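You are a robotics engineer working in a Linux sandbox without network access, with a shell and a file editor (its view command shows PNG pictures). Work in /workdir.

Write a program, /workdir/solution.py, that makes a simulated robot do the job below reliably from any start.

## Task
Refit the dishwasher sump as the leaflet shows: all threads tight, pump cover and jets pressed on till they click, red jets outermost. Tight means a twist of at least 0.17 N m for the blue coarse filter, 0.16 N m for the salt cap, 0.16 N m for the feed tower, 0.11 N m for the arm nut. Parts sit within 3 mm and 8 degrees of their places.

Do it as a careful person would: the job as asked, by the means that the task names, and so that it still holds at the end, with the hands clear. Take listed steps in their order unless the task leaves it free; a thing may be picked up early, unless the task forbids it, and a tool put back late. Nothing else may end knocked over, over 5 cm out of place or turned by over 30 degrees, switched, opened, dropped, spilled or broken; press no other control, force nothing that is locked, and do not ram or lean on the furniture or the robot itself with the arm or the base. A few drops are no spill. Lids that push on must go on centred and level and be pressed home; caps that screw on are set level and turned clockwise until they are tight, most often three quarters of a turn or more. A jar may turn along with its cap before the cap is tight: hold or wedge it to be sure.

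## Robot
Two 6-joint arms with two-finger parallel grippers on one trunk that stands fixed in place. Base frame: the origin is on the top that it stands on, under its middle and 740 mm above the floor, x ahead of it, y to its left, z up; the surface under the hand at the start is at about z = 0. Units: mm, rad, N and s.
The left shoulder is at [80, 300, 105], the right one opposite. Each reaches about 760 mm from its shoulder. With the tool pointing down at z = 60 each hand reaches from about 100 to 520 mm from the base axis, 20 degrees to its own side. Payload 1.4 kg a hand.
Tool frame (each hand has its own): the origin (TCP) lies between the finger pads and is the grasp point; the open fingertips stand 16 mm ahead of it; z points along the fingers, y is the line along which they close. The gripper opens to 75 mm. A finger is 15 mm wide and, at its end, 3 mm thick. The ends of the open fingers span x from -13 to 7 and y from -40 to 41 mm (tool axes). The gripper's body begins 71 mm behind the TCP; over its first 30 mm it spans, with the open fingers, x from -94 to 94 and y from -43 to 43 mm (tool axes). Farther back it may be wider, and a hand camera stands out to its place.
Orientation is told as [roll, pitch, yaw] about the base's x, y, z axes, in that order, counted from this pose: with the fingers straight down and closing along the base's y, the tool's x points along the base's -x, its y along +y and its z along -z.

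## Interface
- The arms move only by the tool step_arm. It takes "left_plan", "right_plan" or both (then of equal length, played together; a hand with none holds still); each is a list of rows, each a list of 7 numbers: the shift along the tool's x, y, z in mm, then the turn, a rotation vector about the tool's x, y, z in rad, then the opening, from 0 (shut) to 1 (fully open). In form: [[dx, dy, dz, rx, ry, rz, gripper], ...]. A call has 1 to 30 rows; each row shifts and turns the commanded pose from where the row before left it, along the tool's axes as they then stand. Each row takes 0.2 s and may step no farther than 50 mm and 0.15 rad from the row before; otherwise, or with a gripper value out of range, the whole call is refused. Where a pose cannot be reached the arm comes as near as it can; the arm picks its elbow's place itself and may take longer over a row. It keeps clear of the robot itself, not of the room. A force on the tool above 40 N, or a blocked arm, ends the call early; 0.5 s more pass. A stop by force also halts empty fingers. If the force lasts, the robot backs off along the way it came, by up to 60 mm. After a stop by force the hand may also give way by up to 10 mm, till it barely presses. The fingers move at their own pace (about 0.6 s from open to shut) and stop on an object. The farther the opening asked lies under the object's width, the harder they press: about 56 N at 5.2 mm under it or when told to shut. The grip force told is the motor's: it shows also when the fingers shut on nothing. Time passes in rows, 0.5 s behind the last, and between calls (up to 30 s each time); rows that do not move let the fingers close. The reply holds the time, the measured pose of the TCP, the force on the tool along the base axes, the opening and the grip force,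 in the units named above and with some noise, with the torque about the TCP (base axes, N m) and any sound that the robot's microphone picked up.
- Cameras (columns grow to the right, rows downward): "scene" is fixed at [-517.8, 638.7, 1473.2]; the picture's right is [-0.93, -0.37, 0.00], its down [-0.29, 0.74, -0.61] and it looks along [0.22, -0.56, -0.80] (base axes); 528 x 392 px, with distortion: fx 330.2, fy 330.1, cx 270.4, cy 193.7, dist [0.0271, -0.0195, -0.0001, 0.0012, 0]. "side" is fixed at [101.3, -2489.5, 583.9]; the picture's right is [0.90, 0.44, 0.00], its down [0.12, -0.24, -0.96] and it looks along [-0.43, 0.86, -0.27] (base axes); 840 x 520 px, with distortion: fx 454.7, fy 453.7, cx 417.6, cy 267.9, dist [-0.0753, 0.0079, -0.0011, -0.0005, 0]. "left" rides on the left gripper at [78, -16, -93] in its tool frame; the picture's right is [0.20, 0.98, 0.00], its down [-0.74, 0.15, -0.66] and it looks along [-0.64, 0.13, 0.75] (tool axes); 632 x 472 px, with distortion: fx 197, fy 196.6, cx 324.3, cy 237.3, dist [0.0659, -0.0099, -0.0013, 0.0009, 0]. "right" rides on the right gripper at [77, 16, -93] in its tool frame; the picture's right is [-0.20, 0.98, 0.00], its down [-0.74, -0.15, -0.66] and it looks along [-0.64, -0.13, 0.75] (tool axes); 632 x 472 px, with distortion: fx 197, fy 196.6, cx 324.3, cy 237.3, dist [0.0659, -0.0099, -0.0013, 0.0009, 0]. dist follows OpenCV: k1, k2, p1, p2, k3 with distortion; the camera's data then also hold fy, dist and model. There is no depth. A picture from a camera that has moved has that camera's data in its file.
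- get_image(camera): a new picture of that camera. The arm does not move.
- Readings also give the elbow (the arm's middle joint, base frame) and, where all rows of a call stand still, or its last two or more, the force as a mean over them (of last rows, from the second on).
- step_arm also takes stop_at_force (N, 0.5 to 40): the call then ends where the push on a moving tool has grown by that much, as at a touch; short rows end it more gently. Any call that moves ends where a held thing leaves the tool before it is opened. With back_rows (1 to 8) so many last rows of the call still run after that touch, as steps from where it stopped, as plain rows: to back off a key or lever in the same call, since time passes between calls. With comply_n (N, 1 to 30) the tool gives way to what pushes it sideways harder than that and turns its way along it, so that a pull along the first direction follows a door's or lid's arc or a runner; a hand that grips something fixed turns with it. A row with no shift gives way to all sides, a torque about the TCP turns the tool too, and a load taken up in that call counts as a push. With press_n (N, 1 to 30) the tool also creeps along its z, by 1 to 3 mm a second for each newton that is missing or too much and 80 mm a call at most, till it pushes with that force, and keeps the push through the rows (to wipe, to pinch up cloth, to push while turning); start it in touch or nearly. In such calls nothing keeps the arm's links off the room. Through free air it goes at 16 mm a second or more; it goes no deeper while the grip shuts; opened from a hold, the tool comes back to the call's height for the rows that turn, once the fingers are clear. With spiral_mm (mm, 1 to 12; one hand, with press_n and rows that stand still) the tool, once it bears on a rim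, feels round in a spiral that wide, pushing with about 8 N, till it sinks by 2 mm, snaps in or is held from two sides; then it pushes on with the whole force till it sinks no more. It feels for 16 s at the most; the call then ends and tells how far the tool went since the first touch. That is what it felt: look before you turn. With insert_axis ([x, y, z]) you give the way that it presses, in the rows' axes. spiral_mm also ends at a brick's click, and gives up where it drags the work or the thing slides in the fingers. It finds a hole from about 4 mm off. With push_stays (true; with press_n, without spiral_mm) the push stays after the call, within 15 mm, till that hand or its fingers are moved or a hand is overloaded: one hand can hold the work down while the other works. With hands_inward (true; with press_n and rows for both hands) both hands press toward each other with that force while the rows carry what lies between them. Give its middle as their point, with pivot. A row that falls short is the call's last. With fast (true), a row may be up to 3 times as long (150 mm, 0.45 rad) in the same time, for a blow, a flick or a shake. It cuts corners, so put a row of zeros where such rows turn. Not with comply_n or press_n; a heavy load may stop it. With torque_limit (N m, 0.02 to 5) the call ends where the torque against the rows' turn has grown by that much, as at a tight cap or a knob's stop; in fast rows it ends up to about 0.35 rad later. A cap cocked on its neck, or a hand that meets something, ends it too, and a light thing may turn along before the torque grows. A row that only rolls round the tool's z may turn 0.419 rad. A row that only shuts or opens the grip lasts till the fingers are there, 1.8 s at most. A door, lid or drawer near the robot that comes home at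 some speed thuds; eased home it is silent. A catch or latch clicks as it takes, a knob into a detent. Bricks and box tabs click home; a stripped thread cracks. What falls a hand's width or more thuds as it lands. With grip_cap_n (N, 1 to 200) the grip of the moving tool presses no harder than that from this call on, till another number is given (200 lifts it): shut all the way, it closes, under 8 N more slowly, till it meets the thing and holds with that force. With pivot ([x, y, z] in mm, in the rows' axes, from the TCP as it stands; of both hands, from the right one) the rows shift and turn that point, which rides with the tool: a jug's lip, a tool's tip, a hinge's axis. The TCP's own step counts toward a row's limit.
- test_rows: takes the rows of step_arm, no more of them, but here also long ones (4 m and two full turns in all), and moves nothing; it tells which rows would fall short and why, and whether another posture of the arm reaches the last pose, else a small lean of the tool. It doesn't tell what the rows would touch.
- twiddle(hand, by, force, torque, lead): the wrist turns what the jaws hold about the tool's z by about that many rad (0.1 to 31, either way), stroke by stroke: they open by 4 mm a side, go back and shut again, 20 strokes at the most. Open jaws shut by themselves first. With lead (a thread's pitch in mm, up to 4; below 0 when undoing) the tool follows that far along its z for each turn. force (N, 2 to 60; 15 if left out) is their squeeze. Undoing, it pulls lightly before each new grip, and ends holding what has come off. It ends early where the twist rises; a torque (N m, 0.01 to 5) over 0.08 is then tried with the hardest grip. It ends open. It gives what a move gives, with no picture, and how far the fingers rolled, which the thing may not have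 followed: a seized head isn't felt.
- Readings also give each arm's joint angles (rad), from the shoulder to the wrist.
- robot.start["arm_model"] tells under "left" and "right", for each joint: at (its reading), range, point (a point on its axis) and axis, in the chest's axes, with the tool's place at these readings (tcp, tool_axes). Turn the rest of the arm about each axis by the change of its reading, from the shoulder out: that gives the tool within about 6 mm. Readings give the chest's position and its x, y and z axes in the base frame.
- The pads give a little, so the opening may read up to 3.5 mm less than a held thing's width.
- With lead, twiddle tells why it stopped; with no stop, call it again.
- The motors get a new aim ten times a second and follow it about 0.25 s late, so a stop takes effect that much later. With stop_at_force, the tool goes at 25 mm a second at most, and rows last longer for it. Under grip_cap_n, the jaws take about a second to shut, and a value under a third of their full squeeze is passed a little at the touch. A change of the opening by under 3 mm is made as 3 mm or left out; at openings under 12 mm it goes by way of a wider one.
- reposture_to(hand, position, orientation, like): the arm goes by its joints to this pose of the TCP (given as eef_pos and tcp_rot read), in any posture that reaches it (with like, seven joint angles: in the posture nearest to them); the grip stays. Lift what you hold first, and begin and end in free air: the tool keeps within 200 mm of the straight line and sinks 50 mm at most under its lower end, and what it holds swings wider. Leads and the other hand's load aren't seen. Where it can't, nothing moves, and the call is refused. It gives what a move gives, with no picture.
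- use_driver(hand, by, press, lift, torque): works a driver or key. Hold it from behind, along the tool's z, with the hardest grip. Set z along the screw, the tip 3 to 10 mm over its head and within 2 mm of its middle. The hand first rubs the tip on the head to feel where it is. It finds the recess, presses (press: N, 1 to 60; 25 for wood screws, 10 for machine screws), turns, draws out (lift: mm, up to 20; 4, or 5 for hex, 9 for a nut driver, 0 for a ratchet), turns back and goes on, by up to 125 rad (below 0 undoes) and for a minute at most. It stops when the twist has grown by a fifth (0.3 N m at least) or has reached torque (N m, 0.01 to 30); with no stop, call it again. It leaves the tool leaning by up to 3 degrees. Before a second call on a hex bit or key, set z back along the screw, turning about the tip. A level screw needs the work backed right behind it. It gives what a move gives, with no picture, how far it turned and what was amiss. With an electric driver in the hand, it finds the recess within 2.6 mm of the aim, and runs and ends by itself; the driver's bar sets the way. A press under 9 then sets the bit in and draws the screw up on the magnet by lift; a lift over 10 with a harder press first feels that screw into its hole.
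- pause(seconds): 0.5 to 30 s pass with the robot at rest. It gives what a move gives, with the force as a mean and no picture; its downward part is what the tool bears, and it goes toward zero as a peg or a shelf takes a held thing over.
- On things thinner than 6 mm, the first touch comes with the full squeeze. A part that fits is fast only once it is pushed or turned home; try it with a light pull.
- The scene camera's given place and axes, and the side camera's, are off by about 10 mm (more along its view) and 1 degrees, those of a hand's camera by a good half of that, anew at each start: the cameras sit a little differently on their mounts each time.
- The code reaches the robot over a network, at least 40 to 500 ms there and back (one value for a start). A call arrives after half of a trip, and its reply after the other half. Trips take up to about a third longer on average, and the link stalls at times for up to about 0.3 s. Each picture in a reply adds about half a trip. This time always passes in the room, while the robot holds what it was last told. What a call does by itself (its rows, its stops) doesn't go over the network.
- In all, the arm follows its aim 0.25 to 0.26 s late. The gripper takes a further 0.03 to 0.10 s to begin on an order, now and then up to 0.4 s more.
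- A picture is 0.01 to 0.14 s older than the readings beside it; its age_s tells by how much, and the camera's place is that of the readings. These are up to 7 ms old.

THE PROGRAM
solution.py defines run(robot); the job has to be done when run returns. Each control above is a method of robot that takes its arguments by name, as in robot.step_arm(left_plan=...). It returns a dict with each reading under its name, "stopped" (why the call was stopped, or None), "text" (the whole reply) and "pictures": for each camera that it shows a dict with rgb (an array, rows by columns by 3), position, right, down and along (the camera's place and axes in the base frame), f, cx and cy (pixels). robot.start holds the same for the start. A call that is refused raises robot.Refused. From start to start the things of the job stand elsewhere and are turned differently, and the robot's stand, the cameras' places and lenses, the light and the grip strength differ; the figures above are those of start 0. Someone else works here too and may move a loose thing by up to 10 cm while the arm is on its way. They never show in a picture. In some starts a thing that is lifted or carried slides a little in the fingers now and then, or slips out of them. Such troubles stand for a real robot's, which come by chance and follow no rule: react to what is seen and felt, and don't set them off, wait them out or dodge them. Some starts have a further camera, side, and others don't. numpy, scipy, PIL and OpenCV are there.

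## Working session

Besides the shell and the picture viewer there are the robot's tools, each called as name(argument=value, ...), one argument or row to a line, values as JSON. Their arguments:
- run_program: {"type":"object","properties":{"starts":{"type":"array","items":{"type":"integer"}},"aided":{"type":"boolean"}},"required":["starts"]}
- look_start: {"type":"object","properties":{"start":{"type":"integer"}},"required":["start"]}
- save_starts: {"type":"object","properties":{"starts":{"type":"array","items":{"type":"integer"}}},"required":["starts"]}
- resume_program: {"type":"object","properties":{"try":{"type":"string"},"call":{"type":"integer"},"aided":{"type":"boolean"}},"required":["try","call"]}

Start 0 reads:
t: 0.0
left_eef_pos: [395.3, 295.2, 120.9]
left_tcp_rot: [-0.007, 0.014, 0.0]
left_wrist_force: [-0.1, -0.1, 0.1]
left_ft_torque: [0.02, -0.03, -0.01]
left_gripper_width: 75.0
left_grip_force: 0.0
left_joint angles: [0.009, 0.433, 0.0, 1.316, 1.407, 1.564, 0.009]
left_elbow: [190.9, 299.1, 345.0]
right_eef_pos: [397.0, -296.3, 124.6]
right_tcp_rot: [0.003, 0.017, -0.002]
right_wrist_force: [0.9, 0.5, -0.7]
right_ft_torque: [0.01, -0.01, 0.01]
right_gripper_width: 75.0
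right_grip_force: 0.0
right_joint angles: [0.007, 0.445, 0.0, 1.285, 1.429, 1.567, 0.01]
right_elbow: [194.0, -298.9, 343.0]
chest position: [-0.0, 0.1, 104.9]
chest axes: [[1.0, 0.0, 0.0], [0.0, 1.0, 0.0], [0.0, 0.0, 1.0]]
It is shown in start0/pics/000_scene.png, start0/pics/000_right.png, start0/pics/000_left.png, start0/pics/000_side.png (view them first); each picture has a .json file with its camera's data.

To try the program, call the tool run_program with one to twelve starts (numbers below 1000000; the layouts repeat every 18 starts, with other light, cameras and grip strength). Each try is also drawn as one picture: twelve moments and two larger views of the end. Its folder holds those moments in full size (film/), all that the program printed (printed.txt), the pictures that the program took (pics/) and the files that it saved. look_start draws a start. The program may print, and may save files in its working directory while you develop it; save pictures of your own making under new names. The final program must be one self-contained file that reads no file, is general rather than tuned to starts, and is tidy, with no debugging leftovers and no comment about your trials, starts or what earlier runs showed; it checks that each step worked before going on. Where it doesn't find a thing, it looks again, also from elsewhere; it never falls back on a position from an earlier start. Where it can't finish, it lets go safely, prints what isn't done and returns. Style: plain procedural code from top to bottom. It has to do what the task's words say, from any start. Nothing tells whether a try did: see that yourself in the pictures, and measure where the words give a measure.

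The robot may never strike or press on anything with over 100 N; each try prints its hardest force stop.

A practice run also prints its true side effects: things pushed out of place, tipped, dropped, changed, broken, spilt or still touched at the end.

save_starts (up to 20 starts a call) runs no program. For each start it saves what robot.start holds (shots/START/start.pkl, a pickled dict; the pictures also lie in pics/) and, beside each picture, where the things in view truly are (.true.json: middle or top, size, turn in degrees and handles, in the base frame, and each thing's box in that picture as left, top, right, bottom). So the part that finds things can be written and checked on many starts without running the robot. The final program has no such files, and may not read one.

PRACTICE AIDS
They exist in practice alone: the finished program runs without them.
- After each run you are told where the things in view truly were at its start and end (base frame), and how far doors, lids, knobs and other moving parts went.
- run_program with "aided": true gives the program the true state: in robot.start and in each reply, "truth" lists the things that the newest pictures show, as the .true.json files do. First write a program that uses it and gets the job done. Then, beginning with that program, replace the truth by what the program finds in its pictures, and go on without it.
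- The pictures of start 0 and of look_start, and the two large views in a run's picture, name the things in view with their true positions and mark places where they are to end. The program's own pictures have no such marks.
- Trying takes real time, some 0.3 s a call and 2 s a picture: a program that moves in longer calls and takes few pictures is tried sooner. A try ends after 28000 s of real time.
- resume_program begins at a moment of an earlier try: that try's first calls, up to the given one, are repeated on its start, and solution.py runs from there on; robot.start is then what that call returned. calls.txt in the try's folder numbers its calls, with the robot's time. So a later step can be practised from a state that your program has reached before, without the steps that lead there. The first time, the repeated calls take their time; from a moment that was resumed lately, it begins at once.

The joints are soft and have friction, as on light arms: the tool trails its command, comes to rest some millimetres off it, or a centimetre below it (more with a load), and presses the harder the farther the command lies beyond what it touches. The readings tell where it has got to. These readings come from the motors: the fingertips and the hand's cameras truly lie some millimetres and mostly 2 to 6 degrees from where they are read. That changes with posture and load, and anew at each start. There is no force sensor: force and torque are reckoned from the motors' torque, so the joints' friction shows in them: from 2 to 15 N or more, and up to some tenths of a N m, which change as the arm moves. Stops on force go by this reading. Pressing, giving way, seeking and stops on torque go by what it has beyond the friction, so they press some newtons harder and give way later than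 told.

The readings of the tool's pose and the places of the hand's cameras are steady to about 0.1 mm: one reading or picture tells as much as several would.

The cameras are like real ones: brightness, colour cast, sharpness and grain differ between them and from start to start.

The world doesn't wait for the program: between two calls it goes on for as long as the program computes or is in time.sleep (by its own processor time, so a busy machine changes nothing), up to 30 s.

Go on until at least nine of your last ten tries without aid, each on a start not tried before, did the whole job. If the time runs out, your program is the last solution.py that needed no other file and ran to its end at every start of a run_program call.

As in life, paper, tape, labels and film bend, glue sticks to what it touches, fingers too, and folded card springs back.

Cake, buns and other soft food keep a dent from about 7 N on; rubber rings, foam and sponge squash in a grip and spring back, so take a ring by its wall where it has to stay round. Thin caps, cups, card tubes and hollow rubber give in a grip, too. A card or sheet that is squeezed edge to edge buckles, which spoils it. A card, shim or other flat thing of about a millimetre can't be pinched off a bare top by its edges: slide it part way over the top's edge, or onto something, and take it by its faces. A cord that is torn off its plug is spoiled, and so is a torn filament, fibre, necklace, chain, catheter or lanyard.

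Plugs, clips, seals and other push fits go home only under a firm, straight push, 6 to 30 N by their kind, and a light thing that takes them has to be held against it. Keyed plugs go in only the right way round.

```bash
cd /workdir; ls -laR . | head -100; nproc; free -g; python3 -V
```

```text
.:
total 16
drwxr-xr-x  4 agent agent 4096 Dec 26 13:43 .
drwxr-xr-x 22 root  root  4096 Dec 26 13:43 ..
drwxr-xr-x  2 agent agent 4096 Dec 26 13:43 pics
drwxr-xr-x  3 agent agent 4096 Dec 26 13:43 start0

./pics:
total 8
drwxr-xr-x 2 agent agent 4096 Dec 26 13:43 .
drwxr-xr-x 4 agent agent 4096 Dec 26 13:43 ..

./start0:
total 12
drwxr-xr-x 3 agent agent 4096 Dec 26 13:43 .
drwxr-xr-x 4 agent agent 4096 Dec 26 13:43 ..
drwxr-xr-x 2 agent agent 4096 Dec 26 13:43 pics

./start0/pics:
total 1860
drwxr-xr-x 2 agent agent   4096 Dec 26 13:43 .
drwxr-xr-x 3 agent agent   4096 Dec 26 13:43 ..
-rw-r--r-- 1 agent agent    273 Jan  1  1970 000_left.json
-rw-r--r-- 1 agent agent 408207 Jan  1  1970 000_left.png
-rw-r--r-- 1 agent agent    275 Jan  1  1970 000_right.json
-rw-r--r-- 1 agent agent 398512 Jan  1  1970 000_right.png
-rw-r--r-- 1 agent agent    277 Jan  1  1970 000_scene.json
-rw-r--r-- 1 agent agent 364602 Jan  1  1970 000_scene.png
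-rw-r--r-- 1 agent agent    275 Jan  1  1970 000_side.json
-rw-r--r-- 1 agent agent 698656 Jan  1  1970 000_side.png
2
               total        used        free      shared  buff/cache   available
Mem:               3           0           3           0           0           3
Swap:              0           0           0
Python 3.13.15
```

View /workdir/start0/pics/000_scene.png

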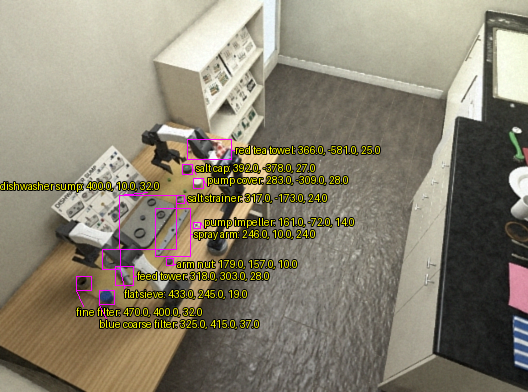

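View /workdir/start0/pics/000_right.png

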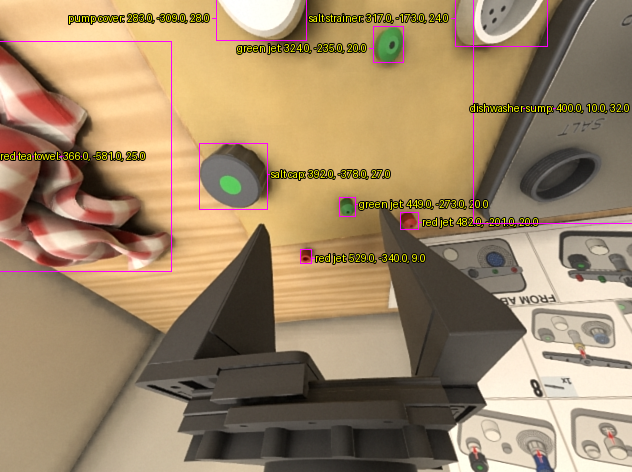

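View /workdir/start0/pics/000_left.png

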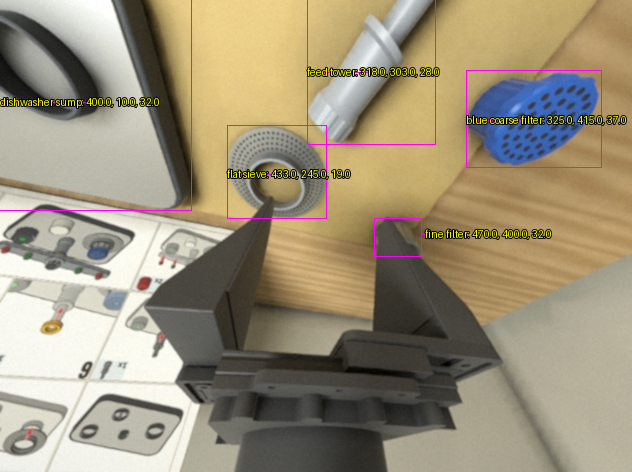

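View /workdir/start0/pics/000_side.png

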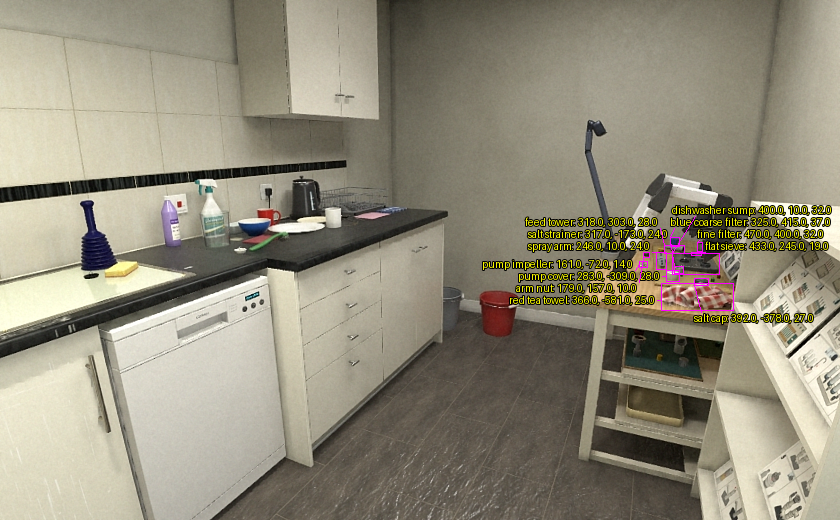

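save_starts(
  starts=[0,1,2,3,4,5,6,7,8,9,10,11,12,13,14,15,16,17],
)

```text
shots/0: start.pkl, pics/000_scene.true.json, pics/000_right.true.json, pics/000_left.true.json, pics/000_side.true.json
shots/1: start.pkl, pics/000_scene.true.json, pics/000_right.true.json, pics/000_left.true.json, pics/000_side.true.json
shots/2: start.pkl, pics/000_scene.true.json, pics/000_right.true.json, pics/000_left.true.json, pics/000_side.true.json
shots/3: start.pkl, pics/000_scene.true.json, pics/000_right.true.json, pics/000_left.true.json, pics/000_side.true.json
shots/4: start.pkl, pics/000_scene.true.json, pics/000_right.true.json, pics/000_left.true.json, pics/000_side.true.json
shots/5: start.pkl, pics/000_scene.true.json, pics/000_right.true.json, pics/000_left.true.json, pics/000_side.true.json
shots/6: start.pkl, pics/000_scene.true.json, pics/000_right.true.json, pics/000_left.true.json, pics/000_side.true.json
shots/7: start.pkl, pics/000_scene.true.json, pics/000_right.true.json, pics/000_left.true.json, pics/000_side.true.json
shots/8: start.pkl, pics/000_scene.true.json, pics/000_right.true.json, pics/000_left.true.json, pics/000_side.true.json
shots/9: start.pkl, pics/000_scene.true.json, pics/000_right.true.json, pics/000_left.true.json, pics/000_side.true.json
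shots/10: start.pkl, pics/000_scene.true.json, pics/000_right.true.json, pics/000_left.true.json, pics/000_side.true.json
shots/11: start.pkl, pics/000_scene.true.json, pics/000_right.true.json, pics/000_left.true.json, pics/000_side.true.json
shots/12: start.pkl, pics/000_scene.true.json, pics/000_right.true.json, pics/000_left.true.json, pics/000_side.true.json
shots/13: start.pkl, pics/000_scene.true.json, pics/000_right.true.json, pics/000_left.true.json, pics/000_side.true.json
shots/14: start.pkl, pics/000_scene.true.json, pics/000_right.true.json, pics/000_left.true.json, pics/000_side.true.json
shots/15: start.pkl, pics/000_scene.true.json, pics/000_right.true.json, pics/000_left.true.json, pics/000_side.true.json
shots/16: start.pkl, pics/000_scene.true.json, pics/000_right.true.json, pics/000_left.true.json, pics/000_side.true.json
shots/17: start.pkl, pics/000_scene.true.json, pics/000_right.true.json, pics/000_left.true.json, pics/000_side.true.json
```

```bash
cd /workdir; cat start0/pics/*.json; echo; pip list 2>/dev/null
```

```text
{"position": [319.4, 279.3, 215.7], "right": [-0.2031, 0.9791, -0.005], "down": [0.7476, 0.1583, 0.645], "along": [0.6324, 0.1272, -0.7642], "f": 197.0, "cx": 324.3, "cy": 237.3, "fy": 196.6, "dist": [0.0659, -0.0099, -0.0013, 0.0009, 0], "model": "radial", "age_s": 0.037}{"position": [321.1, -281.2, 218.3], "right": [0.2053, 0.9787, 0.0002], "down": [0.7499, -0.1574, 0.6426], "along": [0.629, -0.1317, -0.7662], "f": 197.0, "cx": 324.3, "cy": 237.3, "fy": 196.6, "dist": [0.0659, -0.0099, -0.0013, 0.0009, 0], "model": "radial", "age_s": 0.046}{"position": [-517.8, 638.7, 1473.2], "right": [-0.9292, -0.3696, 0.0], "down": [-0.2941, 0.7393, -0.6057], "along": [0.2239, -0.5628, -0.7957], "f": 330.2, "cx": 270.4, "cy": 193.7, "fy":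 330.1, "dist": [0.0271, -0.0195, -0.0001, 0.0012, 0], "model": "radial", "age_s": 0.058}{"position": [101.3, -2489.5, 583.9], "right": [0.8965, 0.443, 0.0], "down": [0.1198, -0.2425, -0.9627], "along": [-0.4264, 0.8631, -0.2705], "f": 454.7, "cx": 417.6, "cy": 267.9, "fy": 453.7, "dist": [-0.0753, 0.0079, -0.0011, -0.0005, 0], "model": "radial", "age_s": 0.104}
```

```bash
cd /workdir; ls shots/0 shots/0/pics; cat shots/0/pics/000_scene.true.json; echo; cat shots/0/pics/000_right.true.json; echo; python3 -c "
import pickle
d=pickle.load(open('shots/0/start.pkl','rb'))
for k,v in d.items():
    if k=='pictures':
        for c,p in v.items(): print(c,{a:(b if a!='rgb' else b.shape) for a,b in p.items()})
    else: print(k,repr(v))
import cv2,scipy,numpy; print(cv2.__version__,scipy.__version__,numpy.__version__)
"; which gcc g++ cc; python3 -c "import matplotlib"; python3 -c "import sklearn";  python3 -c "import numba"
```

```text
shots/0:
pics
start.pkl

shots/0/pics:
000_left.json
000_left.png
000_left.true.json
000_right.json
000_right.png
000_right.true.json
000_scene.json
000_scene.png
000_scene.true.json
000_side.json
000_side.png
000_side.true.json
{"time_s": 0.0, "things": [{"name": "pump impeller", "centre": [161.0, -72.0, 14.0], "size": [34.0, 34.0, 27.0], "yaw": -9.0, "tilt": 0, "foot_top_z": [0.0, 27.0], "box": [193, 222, 200, 228]}, {"name": "flat sieve", "centre": [433.0, 245.0, 19.0], "size": [104.0, 104.0, 16.0], "yaw": -90.0, "tilt": 0, "foot_top_z": [11.0, 27.0], "box": [102, 249, 120, 269]}, {"name": "fine filter", "centre": [470.0, 400.0, 32.0], "size": [46.0, 46.0, 42.0], "yaw": 94.0, "tilt": 0, "foot_top_z": [11.0, 53.0], "box": [76, 276, 91, 290]}, {"name": "salt strainer", "centre": [317.0, -173.0, 24.0], "size": [36.0, 36.0, 25.0], "yaw": 37.0,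 "tilt": 0, "foot_top_z": [11.0, 36.0], "box": [176, 195, 184, 203]}, {"name": "spray arm", "centre": [246.0, 10.0, 24.0], "size": [296.0, 46.0, 25.0], "yaw": -90.0, "tilt": 0, "foot_top_z": [11.0, 36.0], "box": [155, 208, 190, 256]}, {"name": "pump cover", "centre": [283.0, -309.0, 28.0], "size": [51.0, 51.0, 33.0], "yaw": 149.0, "tilt": 0, "foot_top_z": [11.0, 44.0], "box": [193, 178, 203, 188]}, {"name": "blue coarse filter", "centre": [325.0, 415.0, 37.0], "size": [50.0, 50.0, 52.0], "yaw": -168.0, "tilt": 0, "foot_top_z": [11.0, 63.0], "box": [99, 290, 114, 304]}, {"name": "salt cap", "centre": [392.0, -378.0, 27.0], "size": [52.0, 52.0, 31.0], "yaw": -151.0, "tilt": 0, "foot_top_z": [11.0, 42.0], "box": [182, 164, 192, 174]}, {"name": "feed tower", "centre": [318.0, 303.0, 28.0], "size": [36.0, 36.0, 104.0], "yaw": 155.0, "tilt": 91, "foot_top_z": [9.0, 47.0], "box": [115, 266, 133, 285]}, {"name": "arm nut", "centre": [179.0, 157.0, 10.0], "size": [30.0, 30.0, 20.0], "yaw": 12.0, "tilt": 0, "foot_top_z": [0.0, 20.0], "box": [166, 258, 173, 265]}, {"name": "red jet", "centre": [482.0, -201.0, 20.0], "size": [16.0, 16.0, 18.0], "yaw": -147.0, "tilt": 0, "foot_top_z": [11.0, 29.0]}, {"name": "green jet", "centre": [449.0, -273.0, 20.0], "size": [16.0, 16.0, 18.0], "yaw": 165.0, "tilt": 0, "foot_top_z": [11.0, 29.0]}, {"name": "green jet", "centre": [324.0, -235.0, 20.0], "size": [16.0, 16.0, 18.0], "yaw": -23.0, "tilt": 0, "foot_top_z": [11.0, 29.0]}, {"name": "red jet", "centre": [529.0, -340.0, 9.0], "size": [16.0, 16.0, 18.0], "yaw": -134.0, "tilt": 180, "foot_top_z": [0.0, 18.0]}, {"name": "dishwasher sump", "centre": [400.0, 10.0, 32.0], "size": [284.0, 188.0, 42.0], "yaw": -90.0, "tilt": 0, "foot_top_z": [11.0, 53.0], "box": [119, 195, 176, 249]}, {"name": "red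 tea towel", "centre": [366.0, -581.0, 25.0], "corners": [[237.0, -544.0, 23.0], [251.0, -660.0, 3.0], [510.0, -597.0, 1.0], [478.0, -521.0, 2.0]], "top_z": 79.0, "own_corners": [[510.0, -597.0, 1.0], [363.0, -517.0, 3.0], [269.0, -660.0, 1.0], [381.0, -652.0, 1.0]], "lies_open": 0.21, "box": [187, 139, 231, 159]}]}
{"time_s": 0.0, "things": [{"name": "pump impeller", "centre": [161.0, -72.0, 14.0], "size": [34.0, 34.0, 27.0], "yaw": -9.0, "tilt": 0, "foot_top_z": [0.0, 27.0]}, {"name": "flat sieve", "centre": [433.0, 245.0, 19.0], "size": [104.0, 104.0, 16.0], "yaw": -90.0, "tilt": 0, "foot_top_z": [11.0, 27.0]}, {"name": "fine filter", "centre": [470.0, 400.0, 32.0], "size": [46.0, 46.0, 42.0], "yaw": 94.0, "tilt": 0, "foot_top_z": [11.0, 53.0]}, {"name": "salt strainer", "centre": [317.0, -173.0, 24.0], "size": [36.0, 36.0, 25.0], "yaw": 37.0, "tilt": 0, "foot_top_z": [11.0, 36.0], "box": [455, -9, 547, 46]}, {"name": "spray arm", "centre": [246.0, 10.0, 24.0], "size": [296.0, 46.0, 25.0], "yaw": -90.0, "tilt": 0, "foot_top_z": [11.0, 36.0]}, {"name": "pump cover", "centre": [283.0, -309.0, 28.0], "size": [51.0, 51.0, 33.0], "yaw": 149.0, "tilt": 0, "foot_top_z": [11.0, 44.0], "box": [216, -3, 306, 40]}, {"name": "blue coarse filter", "centre": [325.0, 415.0, 37.0], "size": [50.0, 50.0, 52.0], "yaw": -168.0, "tilt": 0, "foot_top_z": [11.0, 63.0]}, {"name": "salt cap", "centre": [392.0, -378.0, 27.0], "size": [52.0, 52.0, 31.0], "yaw": -151.0, "tilt": 0, "foot_top_z": [11.0, 42.0], "box": [199, 143, 267, 209]}, {"name": "feed tower", "centre": [318.0, 303.0, 28.0], "size": [36.0, 36.0, 104.0], "yaw": 155.0, "tilt": 91, "foot_top_z": [9.0, 47.0]}, {"name": "arm nut", "centre": [179.0, 157.0, 10.0], "size": [30.0, 30.0, 20.0], "yaw": 12.0, "tilt": 0, "foot_top_z": [0.0,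 20.0]}, {"name": "red jet", "centre": [482.0, -201.0, 20.0], "size": [16.0, 16.0, 18.0], "yaw": -147.0, "tilt": 0, "foot_top_z": [11.0, 29.0], "box": [400, 212, 418, 229]}, {"name": "green jet", "centre": [449.0, -273.0, 20.0], "size": [16.0, 16.0, 18.0], "yaw": 165.0, "tilt": 0, "foot_top_z": [11.0, 29.0], "box": [339, 197, 355, 216]}, {"name": "green jet", "centre": [324.0, -235.0, 20.0], "size": [16.0, 16.0, 18.0], "yaw": -23.0, "tilt": 0, "foot_top_z": [11.0, 29.0], "box": [373, 26, 403, 62]}, {"name": "red jet", "centre": [529.0, -340.0, 9.0], "size": [16.0, 16.0, 18.0], "yaw": -134.0, "tilt": 180, "foot_top_z": [0.0, 18.0], "box": [300, 249, 311, 263]}, {"name": "dishwasher sump", "centre": [400.0, 10.0, 32.0], "size": [284.0, 188.0, 42.0], "yaw": -90.0, "tilt": 0, "foot_top_z": [11.0, 53.0], "box": [473, -12, 657, 223]}, {"name": "red tea towel", "centre": [366.0, -581.0, 25.0], "corners": [[237.0, -544.0, 23.0], [251.0, -660.0, 3.0], [510.0, -597.0, 1.0], [478.0, -521.0, 2.0]], "top_z": 79.0, "own_corners": [[510.0, -597.0, 1.0], [363.0, -517.0, 3.0], [269.0, -660.0, 1.0], [381.0, -652.0, 1.0]], "lies_open": 0.21, "box": [-6, 41, 171, 271]}]}
stopped None
text 't: 0.0\nleft_eef_pos: [395.3, 295.2, 120.9]\nleft_tcp_rot: [-0.007, 0.014, 0.0]\nleft_wrist_force: [-0.1, -0.1, 0.1]\nleft_ft_torque: [0.02, -0.03, -0.01]\nleft_gripper_width: 75.0\nleft_grip_force: 0.0\nleft_joint angles: [0.009, 0.433, 0.0, 1.316, 1.407, 1.564, 0.009]\nleft_elbow: [190.9, 299.1, 345.0]\nright_eef_pos: [397.0, -296.3, 124.6]\nright_tcp_rot: [0.003, 0.017, -0.002]\nright_wrist_force: [0.9, 0.5, -0.7]\nright_ft_torque: [0.01, -0.01, 0.01]\nright_gripper_width: 75.0\nright_grip_force: 0.0\nright_joint angles: [0.007, 0.445, 0.0, 1.285, 1.429, 1.567, 0.01]\nright_elbow: [194.0, -298.9, 343.0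]\nchest position: [-0.0, 0.1, 104.9]\nchest axes: [[1.0, 0.0, 0.0], [0.0, 1.0, 0.0], [0.0, 0.0, 1.0]]'
t 0.0
left_eef_pos [395.3, 295.2, 120.9]
left_tcp_rot [-0.007, 0.014, 0.0]
left_wrist_force [-0.1, -0.1, 0.1]
left_ft_torque [0.02, -0.03, -0.01]
left_gripper_width 75.0
left_grip_force 0.0
left_joint angles [0.009, 0.433, 0.0, 1.316, 1.407, 1.564, 0.009]
left_elbow [190.9, 299.1, 345.0]
right_eef_pos [397.0, -296.3, 124.6]
right_tcp_rot [0.003, 0.017, -0.002]
right_wrist_force [0.9, 0.5, -0.7]
right_ft_torque [0.01, -0.01, 0.01]
right_gripper_width 75.0
right_grip_force 0.0
right_joint angles [0.007, 0.445, 0.0, 1.285, 1.429, 1.567, 0.01]
right_elbow [194.0, -298.9, 343.0]
chest position [-0.0, 0.1, 104.9]
chest axes [[1.0, 0.0, 0.0], [0.0, 1.0, 0.0], [0.0, 0.0, 1.0]]
scene {'position': array([-517.8,  638.7, 1473.2]), 'right': array([-0.9292, -0.3696,  0.    ]), 'down': array([-0.2941,  0.7393, -0.6057]), 'along': array([ 0.2239, -0.5628, -0.7957]), 'f': 330.2, 'cx': 270.4, 'cy': 193.7, 'fy': 330.1, 'dist': array([ 0.0271, -0.0195, -0.0001,  0.0012,  0.    ]), 'model': 'radial', 'age_s': 0.058, 'rgb': (392, 528, 3)}
right {'position': array([ 321.1, -281.2,  218.3]), 'right': array([2.053e-01, 9.787e-01, 2.000e-04]), 'down': array([ 0.7499, -0.1574,  0.6426]), 'along': array([ 0.629 , -0.1317, -0.7662]), 'f': 197.0, 'cx': 324.3, 'cy': 237.3, 'fy': 196.6, 'dist': array([ 0.0659, -0.0099, -0.0013,  0.0009,  0.    ]), 'model': 'radial', 'age_s': 0.046, 'rgb': (472, 632, 3)}
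left {'position': array([319.4, 279.3, 215.7]), 'right': array([-0.2031,  0.9791, -0.005 ]), 'down': array([0.7476, 0.1583, 0.645 ]), 'along': array([ 0.6324,  0.1272, -0.7642]), 'f': 197.0, 'cx': 324.3, 'cy': 237.3, 'fy': 196.6, 'dist': array([ 0.0659, -0.0099, -0.0013,  0.0009,  0.    ]), 'model': 'radial', 'age_s': 0.037, 'rgb': (472, 632, 3)}
side {'position': array([  101.3, -2489.5,   583.9]), 'right': array([0.8965, 0.443 , 0.    ]), 'down': array([ 0.1198, -0.2425, -0.9627]), 'along': array([-0.4264,  0.8631, -0.2705]), 'f': 454.7, 'cx': 417.6, 'cy': 267.9, 'fy': 453.7, 'dist': array([-0.0753,  0.0079, -0.0011, -0.0005,  0.    ]), 'model': 'radial', 'age_s': 0.104, 'rgb': (520, 840, 3)}
arm_model {'left': {'at': [0.00942, 0.43337, 0.0, 1.31511, 1.40639, 1.56329, 0.00925], 'range': [[-2.58309, 3.01942], [-1.53589, 2.05949], [0.0, 0.0], [0.03491, 3.05433], [-1.53589, 1.53589], [0.03491, 3.10669], [-2.05949, 2.05949]], 'point': [[60.0, 300.0, -40.9], [80.0, 299.8, 0.0], [80.0, 299.8, 0.0], [190.9, 298.7, 239.6], [442.6, 296.4, 255.4], [481.1, 296.0, 180.8], [441.1, 296.2, 146.1]], 'axis': [[0.0, 0.0, -1.0], [0.0094, 1.0, 0.0], [0.0, 0.0, 0.0], [0.0094, 1.0, 0.0], [0.0094, 1.0, 0.0], [0.9999, -0.0094, -0.0134], [0.0135, 0.0074, 0.9999]], 'slides': [False, False, False, False, False, False, False], 'tcp': [395.4, 295.2, 15.7], 'tool_axes': [[-0.9999, 0.0002, 0.0135], [0.0001, 1.0, -0.0074], [-0.0135, -0.0074, -0.9999]]}, 'right': {'at': [0.00768, 0.44488, 0.0, 1.28456, 1.4296, 1.56643, 0.0103], 'range': [[-2.58309, 3.01942], [-1.53589, 2.05949], [0.0, 0.0], [0.03491, 3.05433], [-1.53589, 1.53589], [0.03491, 3.10669], [-2.05949, 2.05949]], 'point': [[60.0, -300.0, -40.9], [80.0, -299.8, 0.0], [80.0, -299.8, 0.0], [193.6, -298.9, 238.3], [445.0, -297.0, 258.9], [483.2,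 -296.7, 184.2], [443.1, -296.9, 149.6]], 'axis': [[0.0, 0.0, 1.0], [-0.0077, 1.0, 0.0], [0.0, 0.0, 0.0], [-0.0077, 1.0, 0.0], [-0.0077, 1.0, 0.0], [-0.9998, -0.0077, 0.0174], [-0.0175, 0.0042, -0.9998]], 'slides': [False, False, False, False, False, False, False], 'tcp': [396.8, -296.2, 19.4], 'tool_axes': [[-0.9998, 0.0026, 0.0175], [0.0026, 1.0, 0.0042], [-0.0175, 0.0042, -0.9998]]}}
4.12.0 1.16.1 2.3.5which: no gcc in (/usr/local/sbin:/usr/local/bin:/usr/sbin:/usr/bin:/sbin:/bin)
which: no g++ in (/usr/local/sbin:/usr/local/bin:/usr/sbin:/usr/bin:/sbin:/bin)
which: no cc in (/usr/local/sbin:/usr/local/bin:/usr/sbin:/usr/bin:/sbin:/bin)
Traceback (most recent call last):
  File "<string>", line 1, in <module>
    import matplotlib
ModuleNotFoundError: No module named 'matplotlib'
Traceback (most recent call last):
  File "<string>", line 1, in <module>
    import sklearn
ModuleNotFoundError: No module named 'sklearn'
Traceback (most recent call last):
  File "<string>", line 1, in <module>
    import numba
ModuleNotFoundError: No module named 'numba'
```

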